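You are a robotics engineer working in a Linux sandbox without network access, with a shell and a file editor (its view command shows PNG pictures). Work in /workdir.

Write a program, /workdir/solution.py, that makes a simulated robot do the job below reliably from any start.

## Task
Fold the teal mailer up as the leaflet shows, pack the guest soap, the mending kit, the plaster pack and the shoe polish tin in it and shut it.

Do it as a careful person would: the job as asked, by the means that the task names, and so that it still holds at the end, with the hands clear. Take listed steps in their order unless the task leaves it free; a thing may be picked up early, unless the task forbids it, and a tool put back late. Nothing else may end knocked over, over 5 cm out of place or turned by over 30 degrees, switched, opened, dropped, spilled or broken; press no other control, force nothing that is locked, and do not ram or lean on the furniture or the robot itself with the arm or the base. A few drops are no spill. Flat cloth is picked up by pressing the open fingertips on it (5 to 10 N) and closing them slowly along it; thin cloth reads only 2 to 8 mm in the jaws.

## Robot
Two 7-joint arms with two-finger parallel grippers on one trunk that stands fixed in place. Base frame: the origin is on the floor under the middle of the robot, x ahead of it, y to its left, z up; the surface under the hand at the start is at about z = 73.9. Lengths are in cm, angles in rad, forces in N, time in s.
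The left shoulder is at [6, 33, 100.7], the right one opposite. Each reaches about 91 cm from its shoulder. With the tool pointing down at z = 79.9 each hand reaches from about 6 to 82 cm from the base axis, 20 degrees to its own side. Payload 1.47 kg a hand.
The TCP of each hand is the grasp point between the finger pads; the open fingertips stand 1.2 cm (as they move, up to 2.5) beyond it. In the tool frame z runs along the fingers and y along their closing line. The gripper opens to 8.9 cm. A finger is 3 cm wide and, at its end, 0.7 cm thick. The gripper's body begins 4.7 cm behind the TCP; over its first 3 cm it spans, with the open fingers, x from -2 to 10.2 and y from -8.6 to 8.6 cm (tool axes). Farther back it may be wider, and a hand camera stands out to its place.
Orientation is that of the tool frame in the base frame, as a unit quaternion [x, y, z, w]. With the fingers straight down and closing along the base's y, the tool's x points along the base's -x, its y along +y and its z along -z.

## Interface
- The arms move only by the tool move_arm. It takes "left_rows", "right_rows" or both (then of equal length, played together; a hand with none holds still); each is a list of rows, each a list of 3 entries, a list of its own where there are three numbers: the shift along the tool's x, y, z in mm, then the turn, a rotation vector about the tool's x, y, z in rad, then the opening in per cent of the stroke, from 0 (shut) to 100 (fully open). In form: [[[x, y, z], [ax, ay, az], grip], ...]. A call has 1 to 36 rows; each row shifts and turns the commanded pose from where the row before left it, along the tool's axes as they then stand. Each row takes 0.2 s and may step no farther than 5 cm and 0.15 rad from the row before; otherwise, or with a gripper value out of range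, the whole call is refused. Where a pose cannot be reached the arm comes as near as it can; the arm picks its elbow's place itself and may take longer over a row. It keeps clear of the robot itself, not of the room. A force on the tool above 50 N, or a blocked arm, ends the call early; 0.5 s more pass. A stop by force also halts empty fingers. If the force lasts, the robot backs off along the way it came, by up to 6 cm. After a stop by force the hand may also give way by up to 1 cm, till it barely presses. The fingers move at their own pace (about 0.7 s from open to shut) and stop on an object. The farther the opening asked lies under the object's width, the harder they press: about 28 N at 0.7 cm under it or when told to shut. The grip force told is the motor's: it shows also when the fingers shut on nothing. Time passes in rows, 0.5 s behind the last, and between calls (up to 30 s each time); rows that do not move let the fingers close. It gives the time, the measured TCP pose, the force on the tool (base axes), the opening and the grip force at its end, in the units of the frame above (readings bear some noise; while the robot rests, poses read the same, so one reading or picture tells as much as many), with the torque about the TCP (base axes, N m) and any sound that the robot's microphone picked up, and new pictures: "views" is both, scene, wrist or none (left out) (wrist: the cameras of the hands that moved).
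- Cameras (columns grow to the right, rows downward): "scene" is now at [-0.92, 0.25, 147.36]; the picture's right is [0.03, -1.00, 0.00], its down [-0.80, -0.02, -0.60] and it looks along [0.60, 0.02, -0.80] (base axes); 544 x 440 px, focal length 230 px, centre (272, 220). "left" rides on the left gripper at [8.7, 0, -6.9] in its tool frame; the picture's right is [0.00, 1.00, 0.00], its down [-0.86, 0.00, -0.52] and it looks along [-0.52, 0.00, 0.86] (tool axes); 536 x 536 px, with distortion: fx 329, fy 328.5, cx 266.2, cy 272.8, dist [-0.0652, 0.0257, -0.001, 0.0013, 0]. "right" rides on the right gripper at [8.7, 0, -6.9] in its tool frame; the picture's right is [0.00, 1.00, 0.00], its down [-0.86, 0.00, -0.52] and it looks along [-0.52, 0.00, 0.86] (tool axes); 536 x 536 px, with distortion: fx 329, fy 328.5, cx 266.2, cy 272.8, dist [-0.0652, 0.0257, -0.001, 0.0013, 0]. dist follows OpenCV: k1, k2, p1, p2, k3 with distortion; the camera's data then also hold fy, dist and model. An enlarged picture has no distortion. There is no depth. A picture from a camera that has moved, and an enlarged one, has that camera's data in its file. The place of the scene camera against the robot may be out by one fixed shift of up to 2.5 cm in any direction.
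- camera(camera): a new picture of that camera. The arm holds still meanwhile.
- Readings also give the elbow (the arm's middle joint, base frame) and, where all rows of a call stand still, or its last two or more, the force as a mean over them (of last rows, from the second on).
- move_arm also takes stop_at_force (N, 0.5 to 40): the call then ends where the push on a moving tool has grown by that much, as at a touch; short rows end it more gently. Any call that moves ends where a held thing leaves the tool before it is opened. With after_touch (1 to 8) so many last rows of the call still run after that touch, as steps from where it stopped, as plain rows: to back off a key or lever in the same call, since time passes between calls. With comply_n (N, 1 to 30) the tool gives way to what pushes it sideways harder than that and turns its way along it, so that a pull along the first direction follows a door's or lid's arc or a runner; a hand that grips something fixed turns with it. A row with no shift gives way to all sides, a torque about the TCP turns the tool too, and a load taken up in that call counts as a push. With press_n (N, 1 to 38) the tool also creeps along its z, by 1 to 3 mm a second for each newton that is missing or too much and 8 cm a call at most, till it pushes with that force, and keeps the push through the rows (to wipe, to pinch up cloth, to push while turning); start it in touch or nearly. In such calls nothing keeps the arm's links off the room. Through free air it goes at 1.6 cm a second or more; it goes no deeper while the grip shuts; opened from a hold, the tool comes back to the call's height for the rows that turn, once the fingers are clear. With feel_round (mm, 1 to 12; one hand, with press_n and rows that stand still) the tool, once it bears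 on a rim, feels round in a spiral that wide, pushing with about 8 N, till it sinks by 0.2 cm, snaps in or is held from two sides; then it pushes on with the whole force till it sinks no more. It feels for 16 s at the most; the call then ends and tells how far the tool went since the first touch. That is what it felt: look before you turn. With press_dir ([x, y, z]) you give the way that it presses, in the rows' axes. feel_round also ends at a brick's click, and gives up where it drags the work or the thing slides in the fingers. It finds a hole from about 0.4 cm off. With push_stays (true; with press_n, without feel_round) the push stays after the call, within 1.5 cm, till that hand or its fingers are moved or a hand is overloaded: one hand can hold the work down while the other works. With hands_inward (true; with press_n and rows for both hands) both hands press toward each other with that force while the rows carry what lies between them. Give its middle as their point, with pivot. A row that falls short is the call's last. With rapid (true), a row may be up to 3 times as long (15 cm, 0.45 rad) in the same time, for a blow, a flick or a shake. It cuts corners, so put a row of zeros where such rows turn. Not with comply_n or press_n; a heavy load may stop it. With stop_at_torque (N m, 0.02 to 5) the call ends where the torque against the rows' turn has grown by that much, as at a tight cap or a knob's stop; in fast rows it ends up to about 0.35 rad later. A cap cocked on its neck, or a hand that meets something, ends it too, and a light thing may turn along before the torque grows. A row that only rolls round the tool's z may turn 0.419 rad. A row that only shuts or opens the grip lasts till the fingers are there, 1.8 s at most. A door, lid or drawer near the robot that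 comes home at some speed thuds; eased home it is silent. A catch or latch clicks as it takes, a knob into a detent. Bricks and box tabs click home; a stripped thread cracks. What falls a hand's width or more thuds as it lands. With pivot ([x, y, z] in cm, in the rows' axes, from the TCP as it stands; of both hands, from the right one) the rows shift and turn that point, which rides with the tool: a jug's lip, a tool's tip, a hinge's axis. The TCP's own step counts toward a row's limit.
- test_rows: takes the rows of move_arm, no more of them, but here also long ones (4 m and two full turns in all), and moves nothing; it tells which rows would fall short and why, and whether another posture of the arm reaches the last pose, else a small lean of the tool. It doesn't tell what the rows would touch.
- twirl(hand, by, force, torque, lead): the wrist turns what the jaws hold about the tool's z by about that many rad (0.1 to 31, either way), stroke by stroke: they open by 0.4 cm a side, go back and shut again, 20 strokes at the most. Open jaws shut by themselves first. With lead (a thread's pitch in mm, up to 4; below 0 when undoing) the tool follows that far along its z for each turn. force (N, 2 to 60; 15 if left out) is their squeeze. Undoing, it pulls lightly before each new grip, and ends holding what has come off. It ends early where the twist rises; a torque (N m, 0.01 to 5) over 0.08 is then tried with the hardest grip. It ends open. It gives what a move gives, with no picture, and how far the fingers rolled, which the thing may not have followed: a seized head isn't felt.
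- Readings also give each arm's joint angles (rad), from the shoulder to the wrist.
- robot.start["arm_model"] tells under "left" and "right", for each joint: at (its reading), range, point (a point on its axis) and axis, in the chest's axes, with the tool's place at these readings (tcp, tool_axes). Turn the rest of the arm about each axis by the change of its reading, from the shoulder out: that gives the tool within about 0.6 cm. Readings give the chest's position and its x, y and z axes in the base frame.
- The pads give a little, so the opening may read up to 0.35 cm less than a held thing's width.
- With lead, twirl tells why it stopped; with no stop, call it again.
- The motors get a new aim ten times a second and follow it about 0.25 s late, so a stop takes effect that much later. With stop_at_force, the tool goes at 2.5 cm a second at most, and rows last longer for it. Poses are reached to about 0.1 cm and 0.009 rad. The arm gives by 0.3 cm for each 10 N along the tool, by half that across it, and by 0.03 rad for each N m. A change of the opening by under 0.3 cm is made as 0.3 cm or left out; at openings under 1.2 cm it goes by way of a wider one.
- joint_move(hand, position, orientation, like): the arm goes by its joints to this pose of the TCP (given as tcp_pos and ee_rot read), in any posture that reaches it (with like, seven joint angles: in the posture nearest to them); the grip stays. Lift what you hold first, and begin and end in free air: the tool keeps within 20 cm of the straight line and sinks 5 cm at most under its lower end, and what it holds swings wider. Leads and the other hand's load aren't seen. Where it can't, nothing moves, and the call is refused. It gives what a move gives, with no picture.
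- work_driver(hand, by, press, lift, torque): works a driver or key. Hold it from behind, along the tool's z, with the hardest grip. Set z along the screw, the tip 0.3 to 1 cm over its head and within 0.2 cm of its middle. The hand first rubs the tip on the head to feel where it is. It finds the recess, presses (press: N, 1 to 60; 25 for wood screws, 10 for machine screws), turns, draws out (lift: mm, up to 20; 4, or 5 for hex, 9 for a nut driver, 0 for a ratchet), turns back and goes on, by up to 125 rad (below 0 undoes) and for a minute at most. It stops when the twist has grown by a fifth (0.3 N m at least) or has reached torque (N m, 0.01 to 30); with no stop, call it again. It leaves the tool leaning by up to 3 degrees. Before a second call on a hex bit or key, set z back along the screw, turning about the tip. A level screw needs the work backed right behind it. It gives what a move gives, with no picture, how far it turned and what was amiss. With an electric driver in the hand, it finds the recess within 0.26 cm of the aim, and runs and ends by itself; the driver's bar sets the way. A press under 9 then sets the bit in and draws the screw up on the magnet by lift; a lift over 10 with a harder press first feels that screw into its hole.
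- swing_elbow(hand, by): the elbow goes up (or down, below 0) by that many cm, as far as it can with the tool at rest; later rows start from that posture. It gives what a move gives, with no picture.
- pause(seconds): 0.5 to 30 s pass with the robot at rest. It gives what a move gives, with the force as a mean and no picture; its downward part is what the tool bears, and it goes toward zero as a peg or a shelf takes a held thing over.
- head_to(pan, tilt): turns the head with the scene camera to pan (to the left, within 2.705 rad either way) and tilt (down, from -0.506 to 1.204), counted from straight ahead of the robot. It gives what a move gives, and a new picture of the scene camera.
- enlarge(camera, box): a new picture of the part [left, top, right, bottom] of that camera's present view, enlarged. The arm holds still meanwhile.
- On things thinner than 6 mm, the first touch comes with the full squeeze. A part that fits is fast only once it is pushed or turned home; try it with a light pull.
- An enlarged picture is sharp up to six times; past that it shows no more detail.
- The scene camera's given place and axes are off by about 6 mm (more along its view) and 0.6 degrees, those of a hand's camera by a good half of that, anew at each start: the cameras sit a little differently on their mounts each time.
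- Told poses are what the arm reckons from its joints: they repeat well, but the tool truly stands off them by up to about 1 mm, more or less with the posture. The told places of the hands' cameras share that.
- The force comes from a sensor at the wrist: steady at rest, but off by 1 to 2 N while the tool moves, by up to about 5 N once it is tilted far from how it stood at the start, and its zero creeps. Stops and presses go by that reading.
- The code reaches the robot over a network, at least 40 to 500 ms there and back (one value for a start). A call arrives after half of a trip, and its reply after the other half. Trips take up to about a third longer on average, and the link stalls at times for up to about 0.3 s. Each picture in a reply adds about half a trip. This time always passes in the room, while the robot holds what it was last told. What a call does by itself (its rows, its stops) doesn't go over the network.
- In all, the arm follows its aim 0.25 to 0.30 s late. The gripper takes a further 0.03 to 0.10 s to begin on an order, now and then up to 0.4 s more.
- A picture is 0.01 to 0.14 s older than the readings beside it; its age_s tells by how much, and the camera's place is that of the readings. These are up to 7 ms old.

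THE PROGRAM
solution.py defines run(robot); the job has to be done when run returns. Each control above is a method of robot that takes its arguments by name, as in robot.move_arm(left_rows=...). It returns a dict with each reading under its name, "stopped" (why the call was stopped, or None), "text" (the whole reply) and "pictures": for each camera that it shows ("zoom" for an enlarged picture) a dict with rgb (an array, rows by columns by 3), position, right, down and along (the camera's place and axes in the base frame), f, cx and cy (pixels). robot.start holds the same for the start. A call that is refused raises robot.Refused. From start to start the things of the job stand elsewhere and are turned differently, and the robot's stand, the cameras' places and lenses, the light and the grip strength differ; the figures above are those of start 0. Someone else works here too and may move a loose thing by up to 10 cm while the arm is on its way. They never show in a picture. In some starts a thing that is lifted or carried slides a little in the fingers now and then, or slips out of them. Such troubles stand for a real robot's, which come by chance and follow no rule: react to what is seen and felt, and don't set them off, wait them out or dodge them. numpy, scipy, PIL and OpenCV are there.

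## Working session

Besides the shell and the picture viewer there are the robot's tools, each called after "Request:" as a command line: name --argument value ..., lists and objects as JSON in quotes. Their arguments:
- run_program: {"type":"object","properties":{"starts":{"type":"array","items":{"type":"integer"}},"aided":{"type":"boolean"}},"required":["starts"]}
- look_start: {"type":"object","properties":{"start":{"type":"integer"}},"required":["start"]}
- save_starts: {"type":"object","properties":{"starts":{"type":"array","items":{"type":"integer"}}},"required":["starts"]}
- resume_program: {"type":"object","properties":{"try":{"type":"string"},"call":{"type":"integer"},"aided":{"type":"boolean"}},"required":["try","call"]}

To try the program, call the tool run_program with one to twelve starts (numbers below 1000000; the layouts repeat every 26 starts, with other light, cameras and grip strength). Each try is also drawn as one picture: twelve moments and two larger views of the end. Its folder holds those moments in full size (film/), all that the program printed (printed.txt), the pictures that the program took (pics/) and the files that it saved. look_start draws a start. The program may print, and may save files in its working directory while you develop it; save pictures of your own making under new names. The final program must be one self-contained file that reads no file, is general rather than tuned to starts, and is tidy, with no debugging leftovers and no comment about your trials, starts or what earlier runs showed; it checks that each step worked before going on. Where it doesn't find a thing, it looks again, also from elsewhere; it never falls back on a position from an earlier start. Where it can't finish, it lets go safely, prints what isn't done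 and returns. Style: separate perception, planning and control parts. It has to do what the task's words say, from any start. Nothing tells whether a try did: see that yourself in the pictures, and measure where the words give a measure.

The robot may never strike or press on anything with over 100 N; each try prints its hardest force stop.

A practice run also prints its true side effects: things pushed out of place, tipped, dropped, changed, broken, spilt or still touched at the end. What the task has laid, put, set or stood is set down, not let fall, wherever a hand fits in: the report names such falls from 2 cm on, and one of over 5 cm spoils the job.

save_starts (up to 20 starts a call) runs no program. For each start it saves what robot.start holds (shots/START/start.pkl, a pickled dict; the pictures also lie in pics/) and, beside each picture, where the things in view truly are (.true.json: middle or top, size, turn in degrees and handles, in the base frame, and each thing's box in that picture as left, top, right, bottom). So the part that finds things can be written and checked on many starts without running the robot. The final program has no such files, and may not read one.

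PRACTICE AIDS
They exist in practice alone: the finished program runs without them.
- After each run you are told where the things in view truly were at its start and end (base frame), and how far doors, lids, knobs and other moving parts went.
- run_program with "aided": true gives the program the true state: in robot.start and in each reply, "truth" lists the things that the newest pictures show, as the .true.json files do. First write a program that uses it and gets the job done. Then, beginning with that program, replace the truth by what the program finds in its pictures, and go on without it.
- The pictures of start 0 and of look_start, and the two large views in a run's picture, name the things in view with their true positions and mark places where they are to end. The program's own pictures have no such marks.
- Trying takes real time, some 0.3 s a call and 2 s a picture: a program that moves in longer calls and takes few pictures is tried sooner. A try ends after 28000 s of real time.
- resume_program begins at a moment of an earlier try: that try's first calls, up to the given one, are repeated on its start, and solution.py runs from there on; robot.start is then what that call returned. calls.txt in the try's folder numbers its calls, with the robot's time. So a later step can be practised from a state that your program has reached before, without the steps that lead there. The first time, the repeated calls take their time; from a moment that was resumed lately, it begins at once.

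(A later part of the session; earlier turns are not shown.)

Request:
run_program --starts '[46,8,10,12,14,21]' --aided true

```text
start 46: the program ran to its end; ended at 770 s after 347 calls; force stops 0; side effects: none; picture: runs/046_start46/film.png
truly, at the start (base frame, cm): teal mailer middle [50.7, 6.5, 74.5], turned -169.0 degrees; guest soap middle [44.1, 24.3, 75.3], turned -40.0 degrees; teal mailer inside top [50.8, 6.1, 74.7], turned -169.0 degrees; mending kit middle [47.4, 44.3, 75.2], turned -10.0 degrees; plaster pack middle [61.6, -27.1, 75.2], turned 52.0 degrees; shoe polish tin middle [44.8, -28.8, 75.2], turned 126.0 degrees; teal mailer right lid wing middle [43.6, -12.1, 74.5], turned to 0.0 degrees (shut 90.0, open 0.0); teal mailer lid middle [54.0, -9.9, 74.5], turned to -0.0 degrees (shut 90.0, open 0.0); teal mailer right back ear middle [41.0, -3.9, 74.5], turned to 0.0 degrees (shut 90.0, open 0.0); teal mailer tuck flap middle [55.6, -17.7, 74.5], turned to -0.0 degrees (shut 90.0, open 0.0); teal mailer right front ear middle [37.7, 12.4, 74.5], turned to -0.0 degrees (shut 90.0, open 0.0); teal mailer front wall middle [49.0, 14.8, 74.5], turned to 0.0 degrees (shut 90.0, open 0.0); teal mailer back wall middle [52.4, -1.8, 74.5], turned to -0.0 degrees (shut 90.0, open 0.0); teal mailer right outer wall middle [38.3, 4.0, 74.5], turned to -0.0 degrees (shut 90.0, open 0.0); teal mailer right wall top middle [35.0, 3.3, 74.5], turned to -0.0 degrees (shut 90.0, open 0.0); teal mailer right inner wall middle [31.7, 2.7, 74.5], turned to -0.0 degrees (shut 90.0, open 0.0)
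truly, at the end (base frame, cm): mending kit middle [46.4, 4.1, 75.5], turned -95.0 degrees; teal mailer left wall top middle [48.4, 9.3, 80.6], turned to 91.9 degrees (shut 90.0, open 0.0); teal mailer right wall top middle [47.6, -9.2, 80.6], turned to 92.9 degrees (shut 90.0, open 0.0); teal mailer left outer wall middle [48.4, 9.7, 77.6], turned to 89.6 degrees (shut 90.0, open 0.0); teal mailer right outer wall middle [47.6, -9.5, 77.6], turned to 89.6 degrees (shut 90.0, open 0.0); teal mailer left inner wall middle [48.3, 8.9, 77.6], turned to 87.4 degrees (shut 90.0, open 0.0); teal mailer left lid wing middle [48.4, 8.5, 78.1], turned to 90.8 degrees (shut 90.0, open 0.0); teal mailer right inner wall middle [47.6, -8.8, 77.6], turned to 86.4 degrees (shut 90.0, open 0.0); teal mailer right lid wing middle [47.7, -8.4, 78.1], turned to 90.5 degrees (shut 90.0, open 0.0)
truly, parts that move: teal mailer right lid wing turns from 90 (shut) to 0 (open) degrees: 0 at the start, -5.9 to 172 on the way, 90.5 at the end; teal mailer lid turns from 90 (shut) to 0 (open) degrees: -0 at the start, -26.7 to 91.5 on the way, 91.5 at the end; teal mailer right back ear turns from 90 (shut) to 0 (open) degrees: 0 at the start, -0.9 to 166.5 on the way, 89.5 at the end; teal mailer tuck flap turns from 90 (shut) to 0 (open) degrees: -0 at the start, -0.7 to 121.6 on the way, 88.1 at the end; teal mailer right front ear turns from 90 (shut) to 0 (open) degrees: -0 at the start, -35.6 to 170.9 on the way, 89.5 at the end; teal mailer front wall turns from 90 (shut) to 0 (open) degrees: 0 at the start, 0 to 149.7 on the way, 89.3 at the end; teal mailer back wall turns from 90 (shut) to 0 (open) degrees: -0 at the start, -0.3 to 91.3 on the way, 91 at the end; teal mailer right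 outer wall turns from 90 (shut) to 0 (open) degrees: -0 at the start, -0 to 90.4 on the way, 89.6 at the end
Setback: the lid has not stayed shut
finished

start 8: the program ran to its end; ended at 223 s after 109 calls; force stops 1, the hardest at 59 N; side effects: none; picture: runs/046_start8/film.png
truly, at the start (base frame, cm): teal mailer middle [43.3, 10.9, 74.3], turned -81.0 degrees; guest soap middle [56.5, 38.1, 75.1], turned 114.0 degrees; teal mailer inside top [43.7, 11.0, 74.5], turned -81.0 degrees; mending kit middle [64.5, 49.6, 75.0], turned 153.0 degrees; plaster pack middle [57.8, -6.2, 75.0], turned -96.0 degrees; shoe polish tin middle [52.4, -21.8, 75.0], turned 168.0 degrees; teal mailer right inner wall middle [46.5, -8.2, 74.3], turned to 0.0 degrees (shut 90.0, open 0.0); teal mailer right wall top middle [45.9, -4.9, 74.3], turned to 0.0 degrees (shut 90.0, open 0.0); teal mailer right outer wall middle [45.4, -1.6, 74.3], turned to -0.0 degrees (shut 90.0, open 0.0); teal mailer right front ear middle [37.0, -1.9, 74.3], turned to -0.0 degrees (shut 90.0, open 0.0); teal mailer right back ear middle [53.4, 0.8, 74.3], turned to 0.0 degrees (shut 90.0, open 0.0); teal mailer left inner wall middle [40.2, 30.0, 74.3], turned to 0.0 degrees (shut 90.0, open 0.0); teal mailer left wall top middle [40.8, 26.8, 74.3], turned to 0.0 degrees (shut 90.0, open 0.0); teal mailer right lid wing middle [61.6, 3.1, 74.3], turned to 0.0 degrees (shut 90.0, open 0.0); teal mailer left outer wall middle [41.3, 23.4, 74.3], turned to -0.0 degrees (shut 90.0, open 0.0); teal mailer left back ear middle [49.7, 23.7, 74.3], turned to 0.0 degrees (shut 90.0, open 0.0)
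truly, at the end (base frame, cm): teal mailer middle [46.7, -0.1, 74.3], turned -81.0 degrees; guest soap middle [56.5, 38.1, 75.1], turned 114.0 degrees; teal mailer inside top [47.1, -0.1, 74.5], turned -81.0 degrees; mending kit middle [64.5, 49.6, 75.0], turned 153.0 degrees; plaster pack middle [50.8, -35.9, 75.0], turned -97.0 degrees; shoe polish tin middle [61.2, -31.0, 75.0], turned 168.0 degrees; teal mailer right front ear middle [41.1, -12.8, 76.3], turned to 0.1 degrees (shut 90.0, open 0.0); teal mailer front wall middle [39.2, -1.3, 76.4], turned to 42.3 degrees (shut 90.0, open 0.0); teal mailer right outer wall middle [48.7, -12.6, 74.3], turned to 0.0 degrees (shut 90.0, open 0.0); teal mailer right wall top middle [49.2, -16.0, 74.3], turned to -0.0 degrees (shut 90.0, open 0.0); teal mailer right inner wall middle [49.7, -19.3, 74.3], turned to -0.0 degrees (shut 90.0, open 0.0); teal mailer left front ear middle [37.5, 10.2, 76.3], turned to 0.0 degrees (shut 90.0, open 0.0); teal mailer right back ear middle [56.7, -10.3, 74.3], turned to 0.0 degrees (shut 90.0, open 0.0); teal mailer back wall middle [55.1, 1.2, 74.3], turned to 0.0 degrees (shut 90.0, open 0.0); teal mailer left outer wall middle [44.8, 12.4, 74.3], turned to 0.0 degrees (shut 90.0, open 0.0); teal mailer left wall top middle [44.2, 15.7, 74.3], turned to 0.0 degrees (shut 90.0, open 0.0)
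truly, parts that move: teal mailer right inner wall turns from 90 (shut) to 0 (open) degrees: 0 at the start, 0 to 0 on the way, -0 at the end; teal mailer right wall top turns from 90 (shut) to 0 (open) degrees: 0 at the start, 0 to 0 on the way, -0 at the end; teal mailer right outer wall turns from 90 (shut) to 0 (open) degrees: -0 at the start, -0 to -0 on the way, 0 at the end; teal mailer right front ear turns from 90 (shut) to 0 (open) degrees: -0 at the start, -0 to 0.1 on the way, 0.1 at the end; teal mailer right back ear turns from 90 (shut) to 0 (open) degrees: 0 at the start, 0 to 0 on the way, 0 at the end; teal mailer left inner wall turns from 90 (shut) to 0 (open) degrees: 0 at the start, 0 to 0 on the way, 0 at the end; teal mailer left wall top turns from 90 (shut) to 0 (open) degrees: 0 at the start, 0 to 0 on the way, 0 at the end; teal mailer right lid wing turns from 90 (shut) to 0 (open) degrees: 0 at the start, 0 to 0 on the way, 0 at the end
Setback: a pose is out of reach
Setback: a pose is out of reach
Setback: stopped in row 4 (right hand): the force on the tool passed its limit at 59 N (the readings are from after the stop); the commanded pose is now the measured one
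Setback: a pose is out of reach
Setback: a pose is out of reach
GAVE UP 2 folding the front wall

start 10: the program ran to its end; ended at 715 s after 310 calls; force stops 0; side effects: none; picture: runs/046_start10/film.png
truly, at the start (base frame, cm): teal mailer middle [49.5, -8.6, 74.8], turned -107.0 degrees; guest soap middle [57.7, 30.6, 75.6], turned 98.0 degrees; teal mailer inside top [49.9, -8.7, 75.0], turned -107.0 degrees; mending kit middle [71.8, 25.8, 75.5], turned -139.0 degrees; plaster pack middle [45.6, -37.4, 75.5], turned -53.0 degrees; shoe polish tin middle [54.2, -45.2, 75.5], turned 38.0 degrees; teal mailer right inner wall middle [43.8, -27.1, 74.8], turned to 0.0 degrees (shut 90.0, open 0.0); teal mailer right back ear middle [54.0, -22.1, 74.8], turned to 0.0 degrees (shut 90.0, open 0.0); teal mailer right wall top middle [44.8, -23.9, 74.8], turned to 0.0 degrees (shut 90.0, open 0.0); teal mailer right outer wall middle [45.8, -20.7, 74.8], turned to -0.0 degrees (shut 90.0, open 0.0); teal mailer right lid wing middle [62.4, -23.7, 74.8], turned to 0.0 degrees (shut 90.0, open 0.0); teal mailer left front ear middle [45.0, 5.0, 74.8], turned to -0.0 degrees (shut 90.0, open 0.0); teal mailer left wall top middle [54.3, 6.7, 74.8], turned to 0.0 degrees (shut 90.0, open 0.0); teal mailer left outer wall middle [53.3, 3.5, 74.8], turned to -0.0 degrees (shut 90.0, open 0.0); teal mailer left inner wall middle [55.2, 9.9, 74.8], turned to 0.0 degrees (shut 90.0, open 0.0); teal mailer front wall middle [41.5, -6.1, 74.8], turned to 0.0 degrees (shut 90.0, open 0.0)
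truly, at the end (base frame, cm): teal mailer middle [50.9, 0.4, 74.8], turned -93.0 degrees; mending kit middle [49.4, 4.6, 75.8], turned 87.0 degrees; teal mailer left wall top middle [51.3, 9.7, 80.9], turned to 92.0 degrees (shut 90.0, open 0.0); teal mailer right wall top middle [50.5, -8.8, 80.9], turned to 92.8 degrees (shut 90.0, open 0.0); teal mailer left outer wall middle [51.3, 10.0, 77.9], turned to 89.6 degrees (shut 90.0, open 0.0); teal mailer left inner wall middle [51.3, 9.3, 77.9], turned to 87.3 degrees (shut 90.0, open 0.0); teal mailer left lid wing middle [51.4, 8.8, 78.5], turned to 91.4 degrees (shut 90.0, open 0.0); teal mailer right outer wall middle [50.5, -9.2, 77.9], turned to 89.6 degrees (shut 90.0, open 0.0); teal mailer right inner wall middle [50.5, -8.5, 77.9], turned to 86.5 degrees (shut 90.0, open 0.0); teal mailer right lid wing middle [50.6, -8.0, 78.4], turned to 91.3 degrees (shut 90.0, open 0.0)
truly, parts that move: teal mailer right inner wall turns from 90 (shut) to 0 (open) degrees: 0 at the start, 0 to 109.4 on the way, 86.5 at the end; teal mailer right back ear turns from 90 (shut) to 0 (open) degrees: 0 at the start, -1 to 161.5 on the way, 89.5 at the end; teal mailer right wall top turns from 90 (shut) to 0 (open) degrees: 0 at the start, 0 to 98.3 on the way, 92.8 at the end; teal mailer right outer wall turns from 90 (shut) to 0 (open) degrees: -0 at the start, -0 to 90.4 on the way, 89.6 at the end; teal mailer right lid wing turns from 90 (shut) to 0 (open) degrees: 0 at the start, -5.6 to 172 on the way, 91.3 at the end; teal mailer left front ear turns from 90 (shut) to 0 (open) degrees: -0 at the start, -29.3 to 172 on the way, 89.5 at the end; teal mailer left wall top turns from 90 (shut) to 0 (open) degrees: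 0 at the start, 0 to 98.5 on the way, 92 at the end; teal mailer left outer wall turns from 90 (shut) to 0 (open) degrees: -0 at the start, -0 to 90.4 on the way, 89.6 at the end
finished

start 12: the program ran to its end; ended at 725 s after 338 calls; force stops 0; side effects: none; picture: runs/046_start12/film.png
truly, at the start (base frame, cm): teal mailer middle [58.1, 2.8, 74.3], turned -101.0 degrees; guest soap middle [50.7, 27.0, 75.0], turned -25.0 degrees; teal mailer inside top [58.5, 2.7, 74.4], turned -101.0 degrees; mending kit middle [63.1, 29.6, 75.0], turned 6.0 degrees; plaster pack middle [75.3, -42.8, 75.0], turned -57.0 degrees; shoe polish tin middle [71.5, -27.2, 75.0], turned 129.0 degrees; teal mailer left front ear middle [52.2, 15.8, 74.3], turned to -0.0 degrees (shut 90.0, open 0.0); teal mailer left inner wall middle [61.9, 21.8, 74.3], turned to 0.0 degrees (shut 90.0, open 0.0); teal mailer left wall top middle [61.2, 18.5, 74.3], turned to 0.0 degrees (shut 90.0, open 0.0); teal mailer left outer wall middle [60.5, 15.2, 74.3], turned to -0.0 degrees (shut 90.0, open 0.0); teal mailer front wall middle [49.8, 4.4, 74.3], turned to 0.0 degrees (shut 90.0, open 0.0); teal mailer left back ear middle [68.5, 12.5, 74.3], turned to 0.0 degrees (shut 90.0, open 0.0); teal mailer back wall middle [66.4, 1.1, 74.3], turned to -0.0 degrees (shut 90.0, open 0.0); teal mailer right front ear middle [47.7, -7.0, 74.3], turned to -0.0 degrees (shut 90.0, open 0.0); teal mailer left lid wing middle [76.6, 10.0, 74.3], turned to 0.0 degrees (shut 90.0, open 0.0); teal mailer right outer wall middle [55.6, -9.6, 74.3], turned to -0.0 degrees (shut 90.0, open 0.0)
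truly, at the end (base frame, cm): teal mailer middle [51.5, 0.2, 74.3], turned -91.0 degrees; mending kit middle [49.9, 4.3, 75.3], turned -92.0 degrees; teal mailer left wall top middle [51.7, 9.5, 80.4], turned to 79.4 degrees (shut 90.0, open 0.0); teal mailer right wall top middle [51.3, -9.0, 80.4], turned to 87.2 degrees (shut 90.0, open 0.0); teal mailer left outer wall middle [51.7, 9.8, 77.3], turned to 89.6 degrees (shut 90.0, open 0.0); teal mailer right outer wall middle [51.3, -9.4, 77.3], turned to 89.6 degrees (shut 90.0, open 0.0); teal mailer left inner wall middle [51.7, 9.1, 77.5], turned to 99.8 degrees (shut 90.0, open 0.0); teal mailer left lid wing middle [51.8, 8.6, 77.9], turned to 90.9 degrees (shut 90.0, open 0.0); teal mailer right inner wall middle [51.3, -8.7, 77.4], turned to 92.1 degrees (shut 90.0, open 0.0); teal mailer right lid wing middle [51.4, -8.2, 77.9], turned to 90.4 degrees (shut 90.0, open 0.0)
truly, parts that move: teal mailer left front ear turns from 90 (shut) to 0 (open) degrees: -0 at the start, -24 to 172 on the way, 89.5 at the end; teal mailer left inner wall turns from 90 (shut) to 0 (open) degrees: 0 at the start, 0 to 109.4 on the way, 99.8 at the end; teal mailer left wall top turns from 90 (shut) to 0 (open) degrees: 0 at the start, 0 to 85 on the way, 79.4 at the end; teal mailer left outer wall turns from 90 (shut) to 0 (open) degrees: -0 at the start, -0 to 90.9 on the way, 89.6 at the end; teal mailer front wall turns from 90 (shut) to 0 (open) degrees: 0 at the start, 0 to 145.8 on the way, 89.3 at the end; teal mailer left back ear turns from 90 (shut) to 0 (open) degrees: 0 at the start, -1.1 to 159.4 on the way, 89.5 at the end; teal mailer back wall turns from 90 (shut) to 0 (open) degrees: -0 at the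 start, -0.5 to 91.3 on the way, 91 at the end; teal mailer right front ear turns from 90 (shut) to 0 (open) degrees: -0 at the start, -24 to 172 on the way, 89.5 at the end
finished

start 14: the program ran to its end; ended at 768 s after 348 calls; force stops 0; side effects: none; picture: runs/046_start14/film.png
truly, at the start (base frame, cm): teal mailer middle [54.3, 11.4, 74.5], turned -110.0 degrees; guest soap middle [73.2, 31.2, 75.3], turned 35.0 degrees; teal mailer inside top [54.7, 11.3, 74.7], turned -110.0 degrees; mending kit middle [54.6, 44.6, 75.2], turned 15.0 degrees; plaster pack middle [52.2, -26.8, 75.2], turned 42.0 degrees; shoe polish tin middle [60.2, -14.2, 75.2], turned -165.0 degrees; teal mailer right inner wall middle [47.6, -6.7, 74.5], turned to 0.0 degrees (shut 90.0, open 0.0); teal mailer right wall top middle [48.7, -3.6, 74.5], turned to 0.0 degrees (shut 90.0, open 0.0); teal mailer right back ear middle [58.0, -2.4, 74.5], turned to 0.0 degrees (shut 90.0, open 0.0); teal mailer right outer wall middle [49.9, -0.4, 74.5], turned to -0.0 degrees (shut 90.0, open 0.0); teal mailer right lid wing middle [66.3, -4.4, 74.5], turned to 0.0 degrees (shut 90.0, open 0.0); teal mailer right front ear middle [42.5, 3.4, 74.5], turned to -0.0 degrees (shut 90.0, open 0.0); teal mailer back wall middle [62.2, 8.5, 74.5], turned to -0.0 degrees (shut 90.0, open 0.0); teal mailer left front ear middle [50.5, 25.2, 74.5], turned to -0.0 degrees (shut 90.0, open 0.0); teal mailer front wall middle [46.4, 14.3, 74.5], turned to 0.0 degrees (shut 90.0, open 0.0); teal mailer lid middle [70.0, 5.6, 74.5], turned to -0.0 degrees (shut 90.0, open 0.0)
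truly, at the end (base frame, cm): teal mailer middle [52.9, 0.2, 74.5], turned -89.0 degrees; mending kit middle [51.1, 4.1, 75.5], turned -87.0 degrees; teal mailer left wall top middle [52.7, 9.4, 80.6], turned to 91.6 degrees (shut 90.0, open 0.0); teal mailer right wall top middle [53.0, -9.1, 80.6], turned to 92.9 degrees (shut 90.0, open 0.0); teal mailer left outer wall middle [52.7, 9.8, 77.6], turned to 89.6 degrees (shut 90.0, open 0.0); teal mailer right outer wall middle [53.0, -9.4, 77.6], turned to 89.6 degrees (shut 90.0, open 0.0); teal mailer left inner wall middle [52.7, 9.0, 77.6], turned to 87.7 degrees (shut 90.0, open 0.0); teal mailer left lid wing middle [52.8, 8.6, 78.2], turned to 90.9 degrees (shut 90.0, open 0.0); teal mailer right inner wall middle [53.0, -8.7, 77.6], turned to 86.4 degrees (shut 90.0, open 0.0); teal mailer right lid wing middle [53.1, -8.3, 78.2], turned to 91.1 degrees (shut 90.0, open 0.0)
truly, parts that move: teal mailer right inner wall turns from 90 (shut) to 0 (open) degrees: 0 at the start, 0 to 107.9 on the way, 86.4 at the end; teal mailer right wall top turns from 90 (shut) to 0 (open) degrees: 0 at the start, 0 to 98.2 on the way, 92.9 at the end; teal mailer right back ear turns from 90 (shut) to 0 (open) degrees: 0 at the start, -1 to 164.2 on the way, 89.5 at the end; teal mailer right outer wall turns from 90 (shut) to 0 (open) degrees: -0 at the start, -0 to 90.4 on the way, 89.6 at the end; teal mailer right lid wing turns from 90 (shut) to 0 (open) degrees: 0 at the start, -5.8 to 172 on the way, 91.1 at the end; teal mailer right front ear turns from 90 (shut) to 0 (open) degrees: -0 at the start, -32.4 to 169.6 on the way, 89.5 at the end; teal mailer back wall turns from 90 (shut) to 0 (open) degrees: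 -0 at the start, -0.4 to 91.3 on the way, 91 at the end; teal mailer left front ear turns from 90 (shut) to 0 (open) degrees: -0 at the start, -32.4 to 172 on the way, 89.5 at the end
Setback: a pose is out of reach
Setback: stopped in row 13 (right hand): the held thing left the tool; the commanded pose is now the measured one
finished

start 21: the program ran to its end; ended at 675 s after 327 calls; force stops 0; side effects: none; picture: runs/046_start21/film.png
truly, at the start (base frame, cm): teal mailer middle [55.9, -9.3, 74.7], turned 74.0 degrees; guest soap middle [62.8, 20.2, 75.4], turned -110.0 degrees; teal mailer inside top [55.5, -9.2, 74.8], turned 74.0 degrees; mending kit middle [47.6, 23.9, 75.4], turned 64.0 degrees; plaster pack middle [57.5, -35.8, 75.4], turned -136.0 degrees; shoe polish tin middle [50.7, -44.5, 75.4], turned 103.0 degrees; teal mailer left inner wall middle [50.5, -27.9, 74.7], turned to 0.0 degrees (shut 90.0, open 0.0); teal mailer right lid wing middle [42.7, 5.6, 74.7], turned to 0.0 degrees (shut 90.0, open 0.0); teal mailer left wall top middle [51.4, -24.7, 74.7], turned to 0.0 degrees (shut 90.0, open 0.0); teal mailer left back ear middle [44.7, -18.1, 74.7], turned to 0.0 degrees (shut 90.0, open 0.0); teal mailer left outer wall middle [52.4, -21.4, 74.7], turned to -0.0 degrees (shut 90.0, open 0.0); teal mailer tuck flap middle [32.2, -2.4, 74.7], turned to -0.0 degrees (shut 90.0, open 0.0); teal mailer right back ear middle [51.1, 4.2, 74.7], turned to 0.0 degrees (shut 90.0, open 0.0); teal mailer left lid wing middle [36.8, -14.9, 74.7], turned to 0.0 degrees (shut 90.0, open 0.0); teal mailer lid middle [39.8, -4.6, 74.7], turned to -0.0 degrees (shut 90.0, open 0.0); teal mailer left front ear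 middle [60.7, -22.7, 74.7], turned to -0.0 degrees (shut 90.0, open 0.0)
truly, at the end (base frame, cm): teal mailer middle [49.0, -0.3, 74.7], turned -91.0 degrees; guest soap middle [66.6, 25.9, 75.4], turned -111.0 degrees; teal mailer inside top [49.4, -0.3, 74.8], turned -91.0 degrees; mending kit middle [47.6, 36.0, 75.4], turned 64.0 degrees; plaster pack middle [60.4, -37.2, 75.4], turned -137.0 degrees; shoe polish tin middle [50.7, -44.5, 75.4], turned 103.0 degrees; teal mailer right lid wing middle [53.1, -8.8, 86.4], turned to 91.0 degrees (shut 90.0, open 0.0); teal mailer left lid wing middle [53.4, 8.0, 86.4], turned to 91.8 degrees (shut 90.0, open 0.0); teal mailer right wall top middle [48.8, -9.5, 80.8], turned to 92.9 degrees (shut 90.0, open 0.0); teal mailer left wall top middle [49.2, 9.0, 80.8], turned to 91.8 degrees (shut 90.0, open 0.0); teal mailer right outer wall middle [48.8, -9.9, 77.8], turned to 89.6 degrees (shut 90.0, open 0.0); teal mailer left outer wall middle [49.2, 9.3, 77.8], turned to 89.5 degrees (shut 90.0, open 0.0); teal mailer right inner wall middle [48.8, -9.2, 77.8], turned to 86.4 degrees (shut 90.0, open 0.0); teal mailer left inner wall middle [49.2, 8.6, 77.8], turned to 87.5 degrees (shut 90.0, open 0.0); teal mailer tuck flap middle [54.6, -0.4, 93.0], turned to 55.4 degrees (shut 90.0, open 0.0)
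truly, parts that move: teal mailer left inner wall turns from 90 (shut) to 0 (open) degrees: 0 at the start, 0 to 107.9 on the way, 87.5 at the end; teal mailer right lid wing turns from 90 (shut) to 0 (open) degrees: 0 at the start, -5.4 to 172 on the way, 91 at the end; teal mailer left wall top turns from 90 (shut) to 0 (open) degrees: 0 at the start, 0 to 98.5 on the way, 91.8 at the end; teal mailer left back ear turns from 90 (shut) to 0 (open) degrees: 0 at the start, -1 to 164.2 on the way, 89.5 at the end; teal mailer left outer wall turns from 90 (shut) to 0 (open) degrees: -0 at the start, -0 to 90.4 on the way, 89.5 at the end; teal mailer tuck flap turns from 90 (shut) to 0 (open) degrees: -0 at the start, -0.4 to 111.9 on the way, 55.4 at the end; teal mailer right back ear turns from 90 (shut) to 0 (open) degrees: 0 at the start, -1 to 162.9 on the way, 89.5 at the end; teal mailer left lid wing turns from 90 (shut) to 0 (open) degrees: 0 at the start, -0.8 to 172 on the way, 91.8 at the end
Setback: no hand can take the guest soap as it lies
Setback: no hand can take the guest soap as it lies
Setback: no hand can take the guest soap as it lies
Setback: no hand can take the guest soap as it lies
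Setback: no hand can take the guest soap as it lies
GAVE UP 9 packing the guest soap
```

```bash
cd /workdir && ls && wc -l src/*.py && ls runs | tail -15
```

```text
__pycache__
dev
ex
old
pics
runs
shots
solution.py
src
start0
  338 src/10_geometry.py
  205 src/20_perception.py
  158 src/25_table.py
  230 src/30_planning.py
  164 src/35_folding.py
  170 src/40_control.py
  597 src/50_job.py
   24 src/60_run.py
 1886 total
043_start3
043_start4
043_start6
044_start3
044_start4
045_start17
045_start20
045_start3
045_start7
046_start10
046_start12
046_start14
046_start21
046_start46
046_start8
```

```bash
cd /workdir && cat src/40_control.py
```

```text
# ======================================================================================================
# Control: moving the hands, taking pictures and the steps of the job
# ======================================================================================================

STROKE = 8.88
FAST, STEADY, SLOW = 4.0, 1.2, 0.5


class Setback(Exception):
    """A step did not go as planned."""


class Arms:
    """Plays lists of poses on one hand or both and keeps track of what was commanded."""

    def __init__(self, robot):
        self.robot = robot
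        self.reply = robot.start
        self.pose = {hand: self.measured(hand) for hand in HAND}
        self.heard = ""

    def measured(self, hand):
        name = HAND[hand]
        rot = Rotation.from_quat(self.reply[name + "_ee_rot"]).as_matrix()
        width = float(np.clip(self.reply[name + "_gripper_width"], 0, STROKE))
        return Pose(vec(*self.reply[name + "_tcp_pos"]) + rot[:, 2] * finger_reach(width), rot, width)

    def elbow(self, hand):
        return vec(*self.reply[HAND[hand] + "_elbow"])

    def joints(self, hand):
        return vec(*self.reply[HAND[hand] + "_joint angles"])

    def holds(self, hand):
        """Whether something keeps the jaws from closing as far as they were told."""
        return 0.12 < self.measured(hand).width - self.pose[hand].width < 1.4

    def go(self, hand, *poses, pace=FAST, **options):
        return self.together({hand: poses}, pace=pace, **options)

    def together(self, paths, pace=FAST, carrying=False, **options):
        """Goes through the poses at up to `pace` cm a row. True if a touch that was asked for ended it."""
        steps = self._steps(paths, pace)
        while steps:
            for hand in paths:
                self._keep_elbow_in(hand)
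            rows, wanted = {hand: [] for hand in steps[0]}, dict(self.pose)
            for step in steps[:36]:
                for hand, pose in step.items():
                    rows[hand].append(self._row(self.pose[hand], pose))
                    self.pose[hand] = pose
            text = self._call(self.robot.move_arm, **{HAND[hand] + "_rows": rows[hand] for hand in rows}, **options)
            if not self.reply["stopped"] and "out of reach" not in text:
                steps = steps[36:]
                continue
            for hand, name in HAND.items():
                if self.reply["stopped"] or f"{name} hand out of reach" in text:
                    self._take_measured(hand)
            if "as much as was asked" in text:
                return True
            done = min(36, len(steps))
            if "left the tool" in text and (not carrying or all(map(self.holds, paths))):
                # Card that gives way between the jaws reads as a lost grip: go on from where the call ended.
                done = min([done, *map(int, re.findall(r"stopped in row (\d+)", text))]) - 1
            elif self.reply["stopped"]:
                raise Setback(self.reply["stopped"])
            elif any(np.linalg.norm(pose.tip - self.pose[hand].tip) > 1 + pace for hand, pose in steps[done - 1].items()):
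                raise Setback("a pose is out of reach")
            steps = [{**wanted, **step} for step in steps[done:]]
            steps[:1] = steps and self._steps({hand: [pose] for hand, pose in steps[0].items()}, pace)
        return False

    def _keep_elbow_in(self, hand):
        """The arm knows nothing of the walls beside the table."""
        elbow = self.elbow(hand)
        outward = unit(np.cross(UP, wrist_joint(self.pose[hand], elbow) - SHOULDER[hand])) * hand
        if (elbow - SHOULDER[hand]) @ outward > 15 and hand * elbow[1] > 52:
            with suppress(Setback):
                self._call(self.robot.swing_elbow, hand=HAND[hand], by=8)

    def go_by_joints(self, hand, pose):
        with suppress(Setback):
            self._call(self.robot.joint_move, hand=HAND[hand], position=pose.tcp.tolist(), like=easy_posture(hand, pose),
                       orientation=Rotation.from_matrix(pose.rot).as_quat().tolist())
            self._take_measured(hand)

    def press(self, hand, newtons):
        """Bears straight down with this force until the hand is moved again."""
        pose = self.pose[hand]
        rows = {HAND[hand] + "_rows": [self._row(pose, pose)] * 8}
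        self._call(self.robot.move_arm, **rows, press_n=newtons, press_dir=(-pose.rot[2]).tolist(), push_stays=True)
        self._take_measured(hand)

    def ease_off(self, hand):
        """Ends a press, which has left the commanded pose below the true one."""
        self.go(hand, self.pose[hand].shifted(UP * 4.5), pace=STEADY)
        self._take_measured(hand)

    def _call(self, control, **arguments):
        try:
            self.reply = control(**arguments)
        except self.robot.Refused as refusal:
            for hand in HAND:
                self._take_measured(hand)
            raise Setback(str(refusal)) from refusal
        self.heard += self.reply["text"]
        return self.reply["text"]

    def _take_measured(self, hand):
        now, width = self.measured(hand), self.pose[hand].width
        self.pose[hand] = Pose(now.tcp + now.rot[:, 2] * finger_reach(width), now.rot, width)

    def _steps(self, paths, pace):
        steps, last = [], dict(self.pose)
        for index in range(max(map(len, paths.values()))):
            goal = {hand: path[min(index, len(path) - 1)] for hand, path in paths.items()}
            aims = {hand: (lean_and_heading(last[hand], hand), lean_and_heading(goal[hand], hand)) for hand in goal}
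            count = 1
            for hand, (start, end) in aims.items():
                swing = np.hypot(*(end - start)[:2]) + abs(end[2] - start[2])
                way = np.linalg.norm(goal[hand].tip - last[hand].tip)
                count = max(count, int(np.ceil(max(way / pace, swing / 8.2) - 1e-6)))
            for part in np.arange(1, count + 1) / count:
                steps.append({hand: Pose(last[hand].tip + part * (goal[hand].tip - last[hand].tip),
                                         attitude(*(start + part * (end - start))),
                                         last[hand].width + part * (goal[hand].width - last[hand].width))
                              for hand, (start, end) in aims.items()})
            last.update(goal)
        return steps

    @staticmethod
    def _row(start, end):
        shift = start.rot.T @ (end.tcp - start.tcp) * 10
        twist = Rotation.from_matrix(start.rot.T @ end.rot).as_rotvec()
        return [shift.tolist(), twist.tolist(), float(np.clip(end.width / STROKE * 100, 0, 100))]



class Eyes:
    """Takes pictures, corrected by what is known of how each camera sits and what tone it gives the wood."""

    def __init__(self, robot, arms):
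        self.robot = robot
        self.arms = arms
        self.errors = {camera: np.zeros(6) for camera in CAMERA_PLAY}
        self.wood = {}
        self.whole_scene = None

    def scene(self):
        self.whole_scene = self._view("scene", self.robot.camera(camera="scene")["pictures"]["scene"])
        return self.whole_scene

    def wrist(self, hand):
        return self._view(HAND[hand], self.robot.camera(camera=HAND[hand])["pictures"][HAND[hand]])

    def close_up(self, point, half):
        """The scene enlarged, so that it shows `half` cm above and below the point."""
        size = vec(*self.whole_scene.rgb.shape[1::-1])
        reach = size * min(0.5, half * self.whole_scene.scale(point) / size[1])
        middle = np.clip(self.whole_scene.project(point), reach, size - reach)
        box = np.round(np.r_[middle - reach, middle + reach]).astype(int).tolist()
        return self._view("scene", self.robot.enlarge(camera="scene", box=box)["pictures"]["zoom"])

    def turn_head(self, pan, tilt):
        self.robot.head_to(pan=np.radians(pan), tilt=np.radians(tilt))

    def _view(self, camera, picture):
        hands, elbows = ({hand: reading(hand) for hand in HAND} for reading in (self.arms.measured, self.arms.elbow))
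        return View.of(camera, picture, hands, elbows).corrected(self.errors[camera])
```

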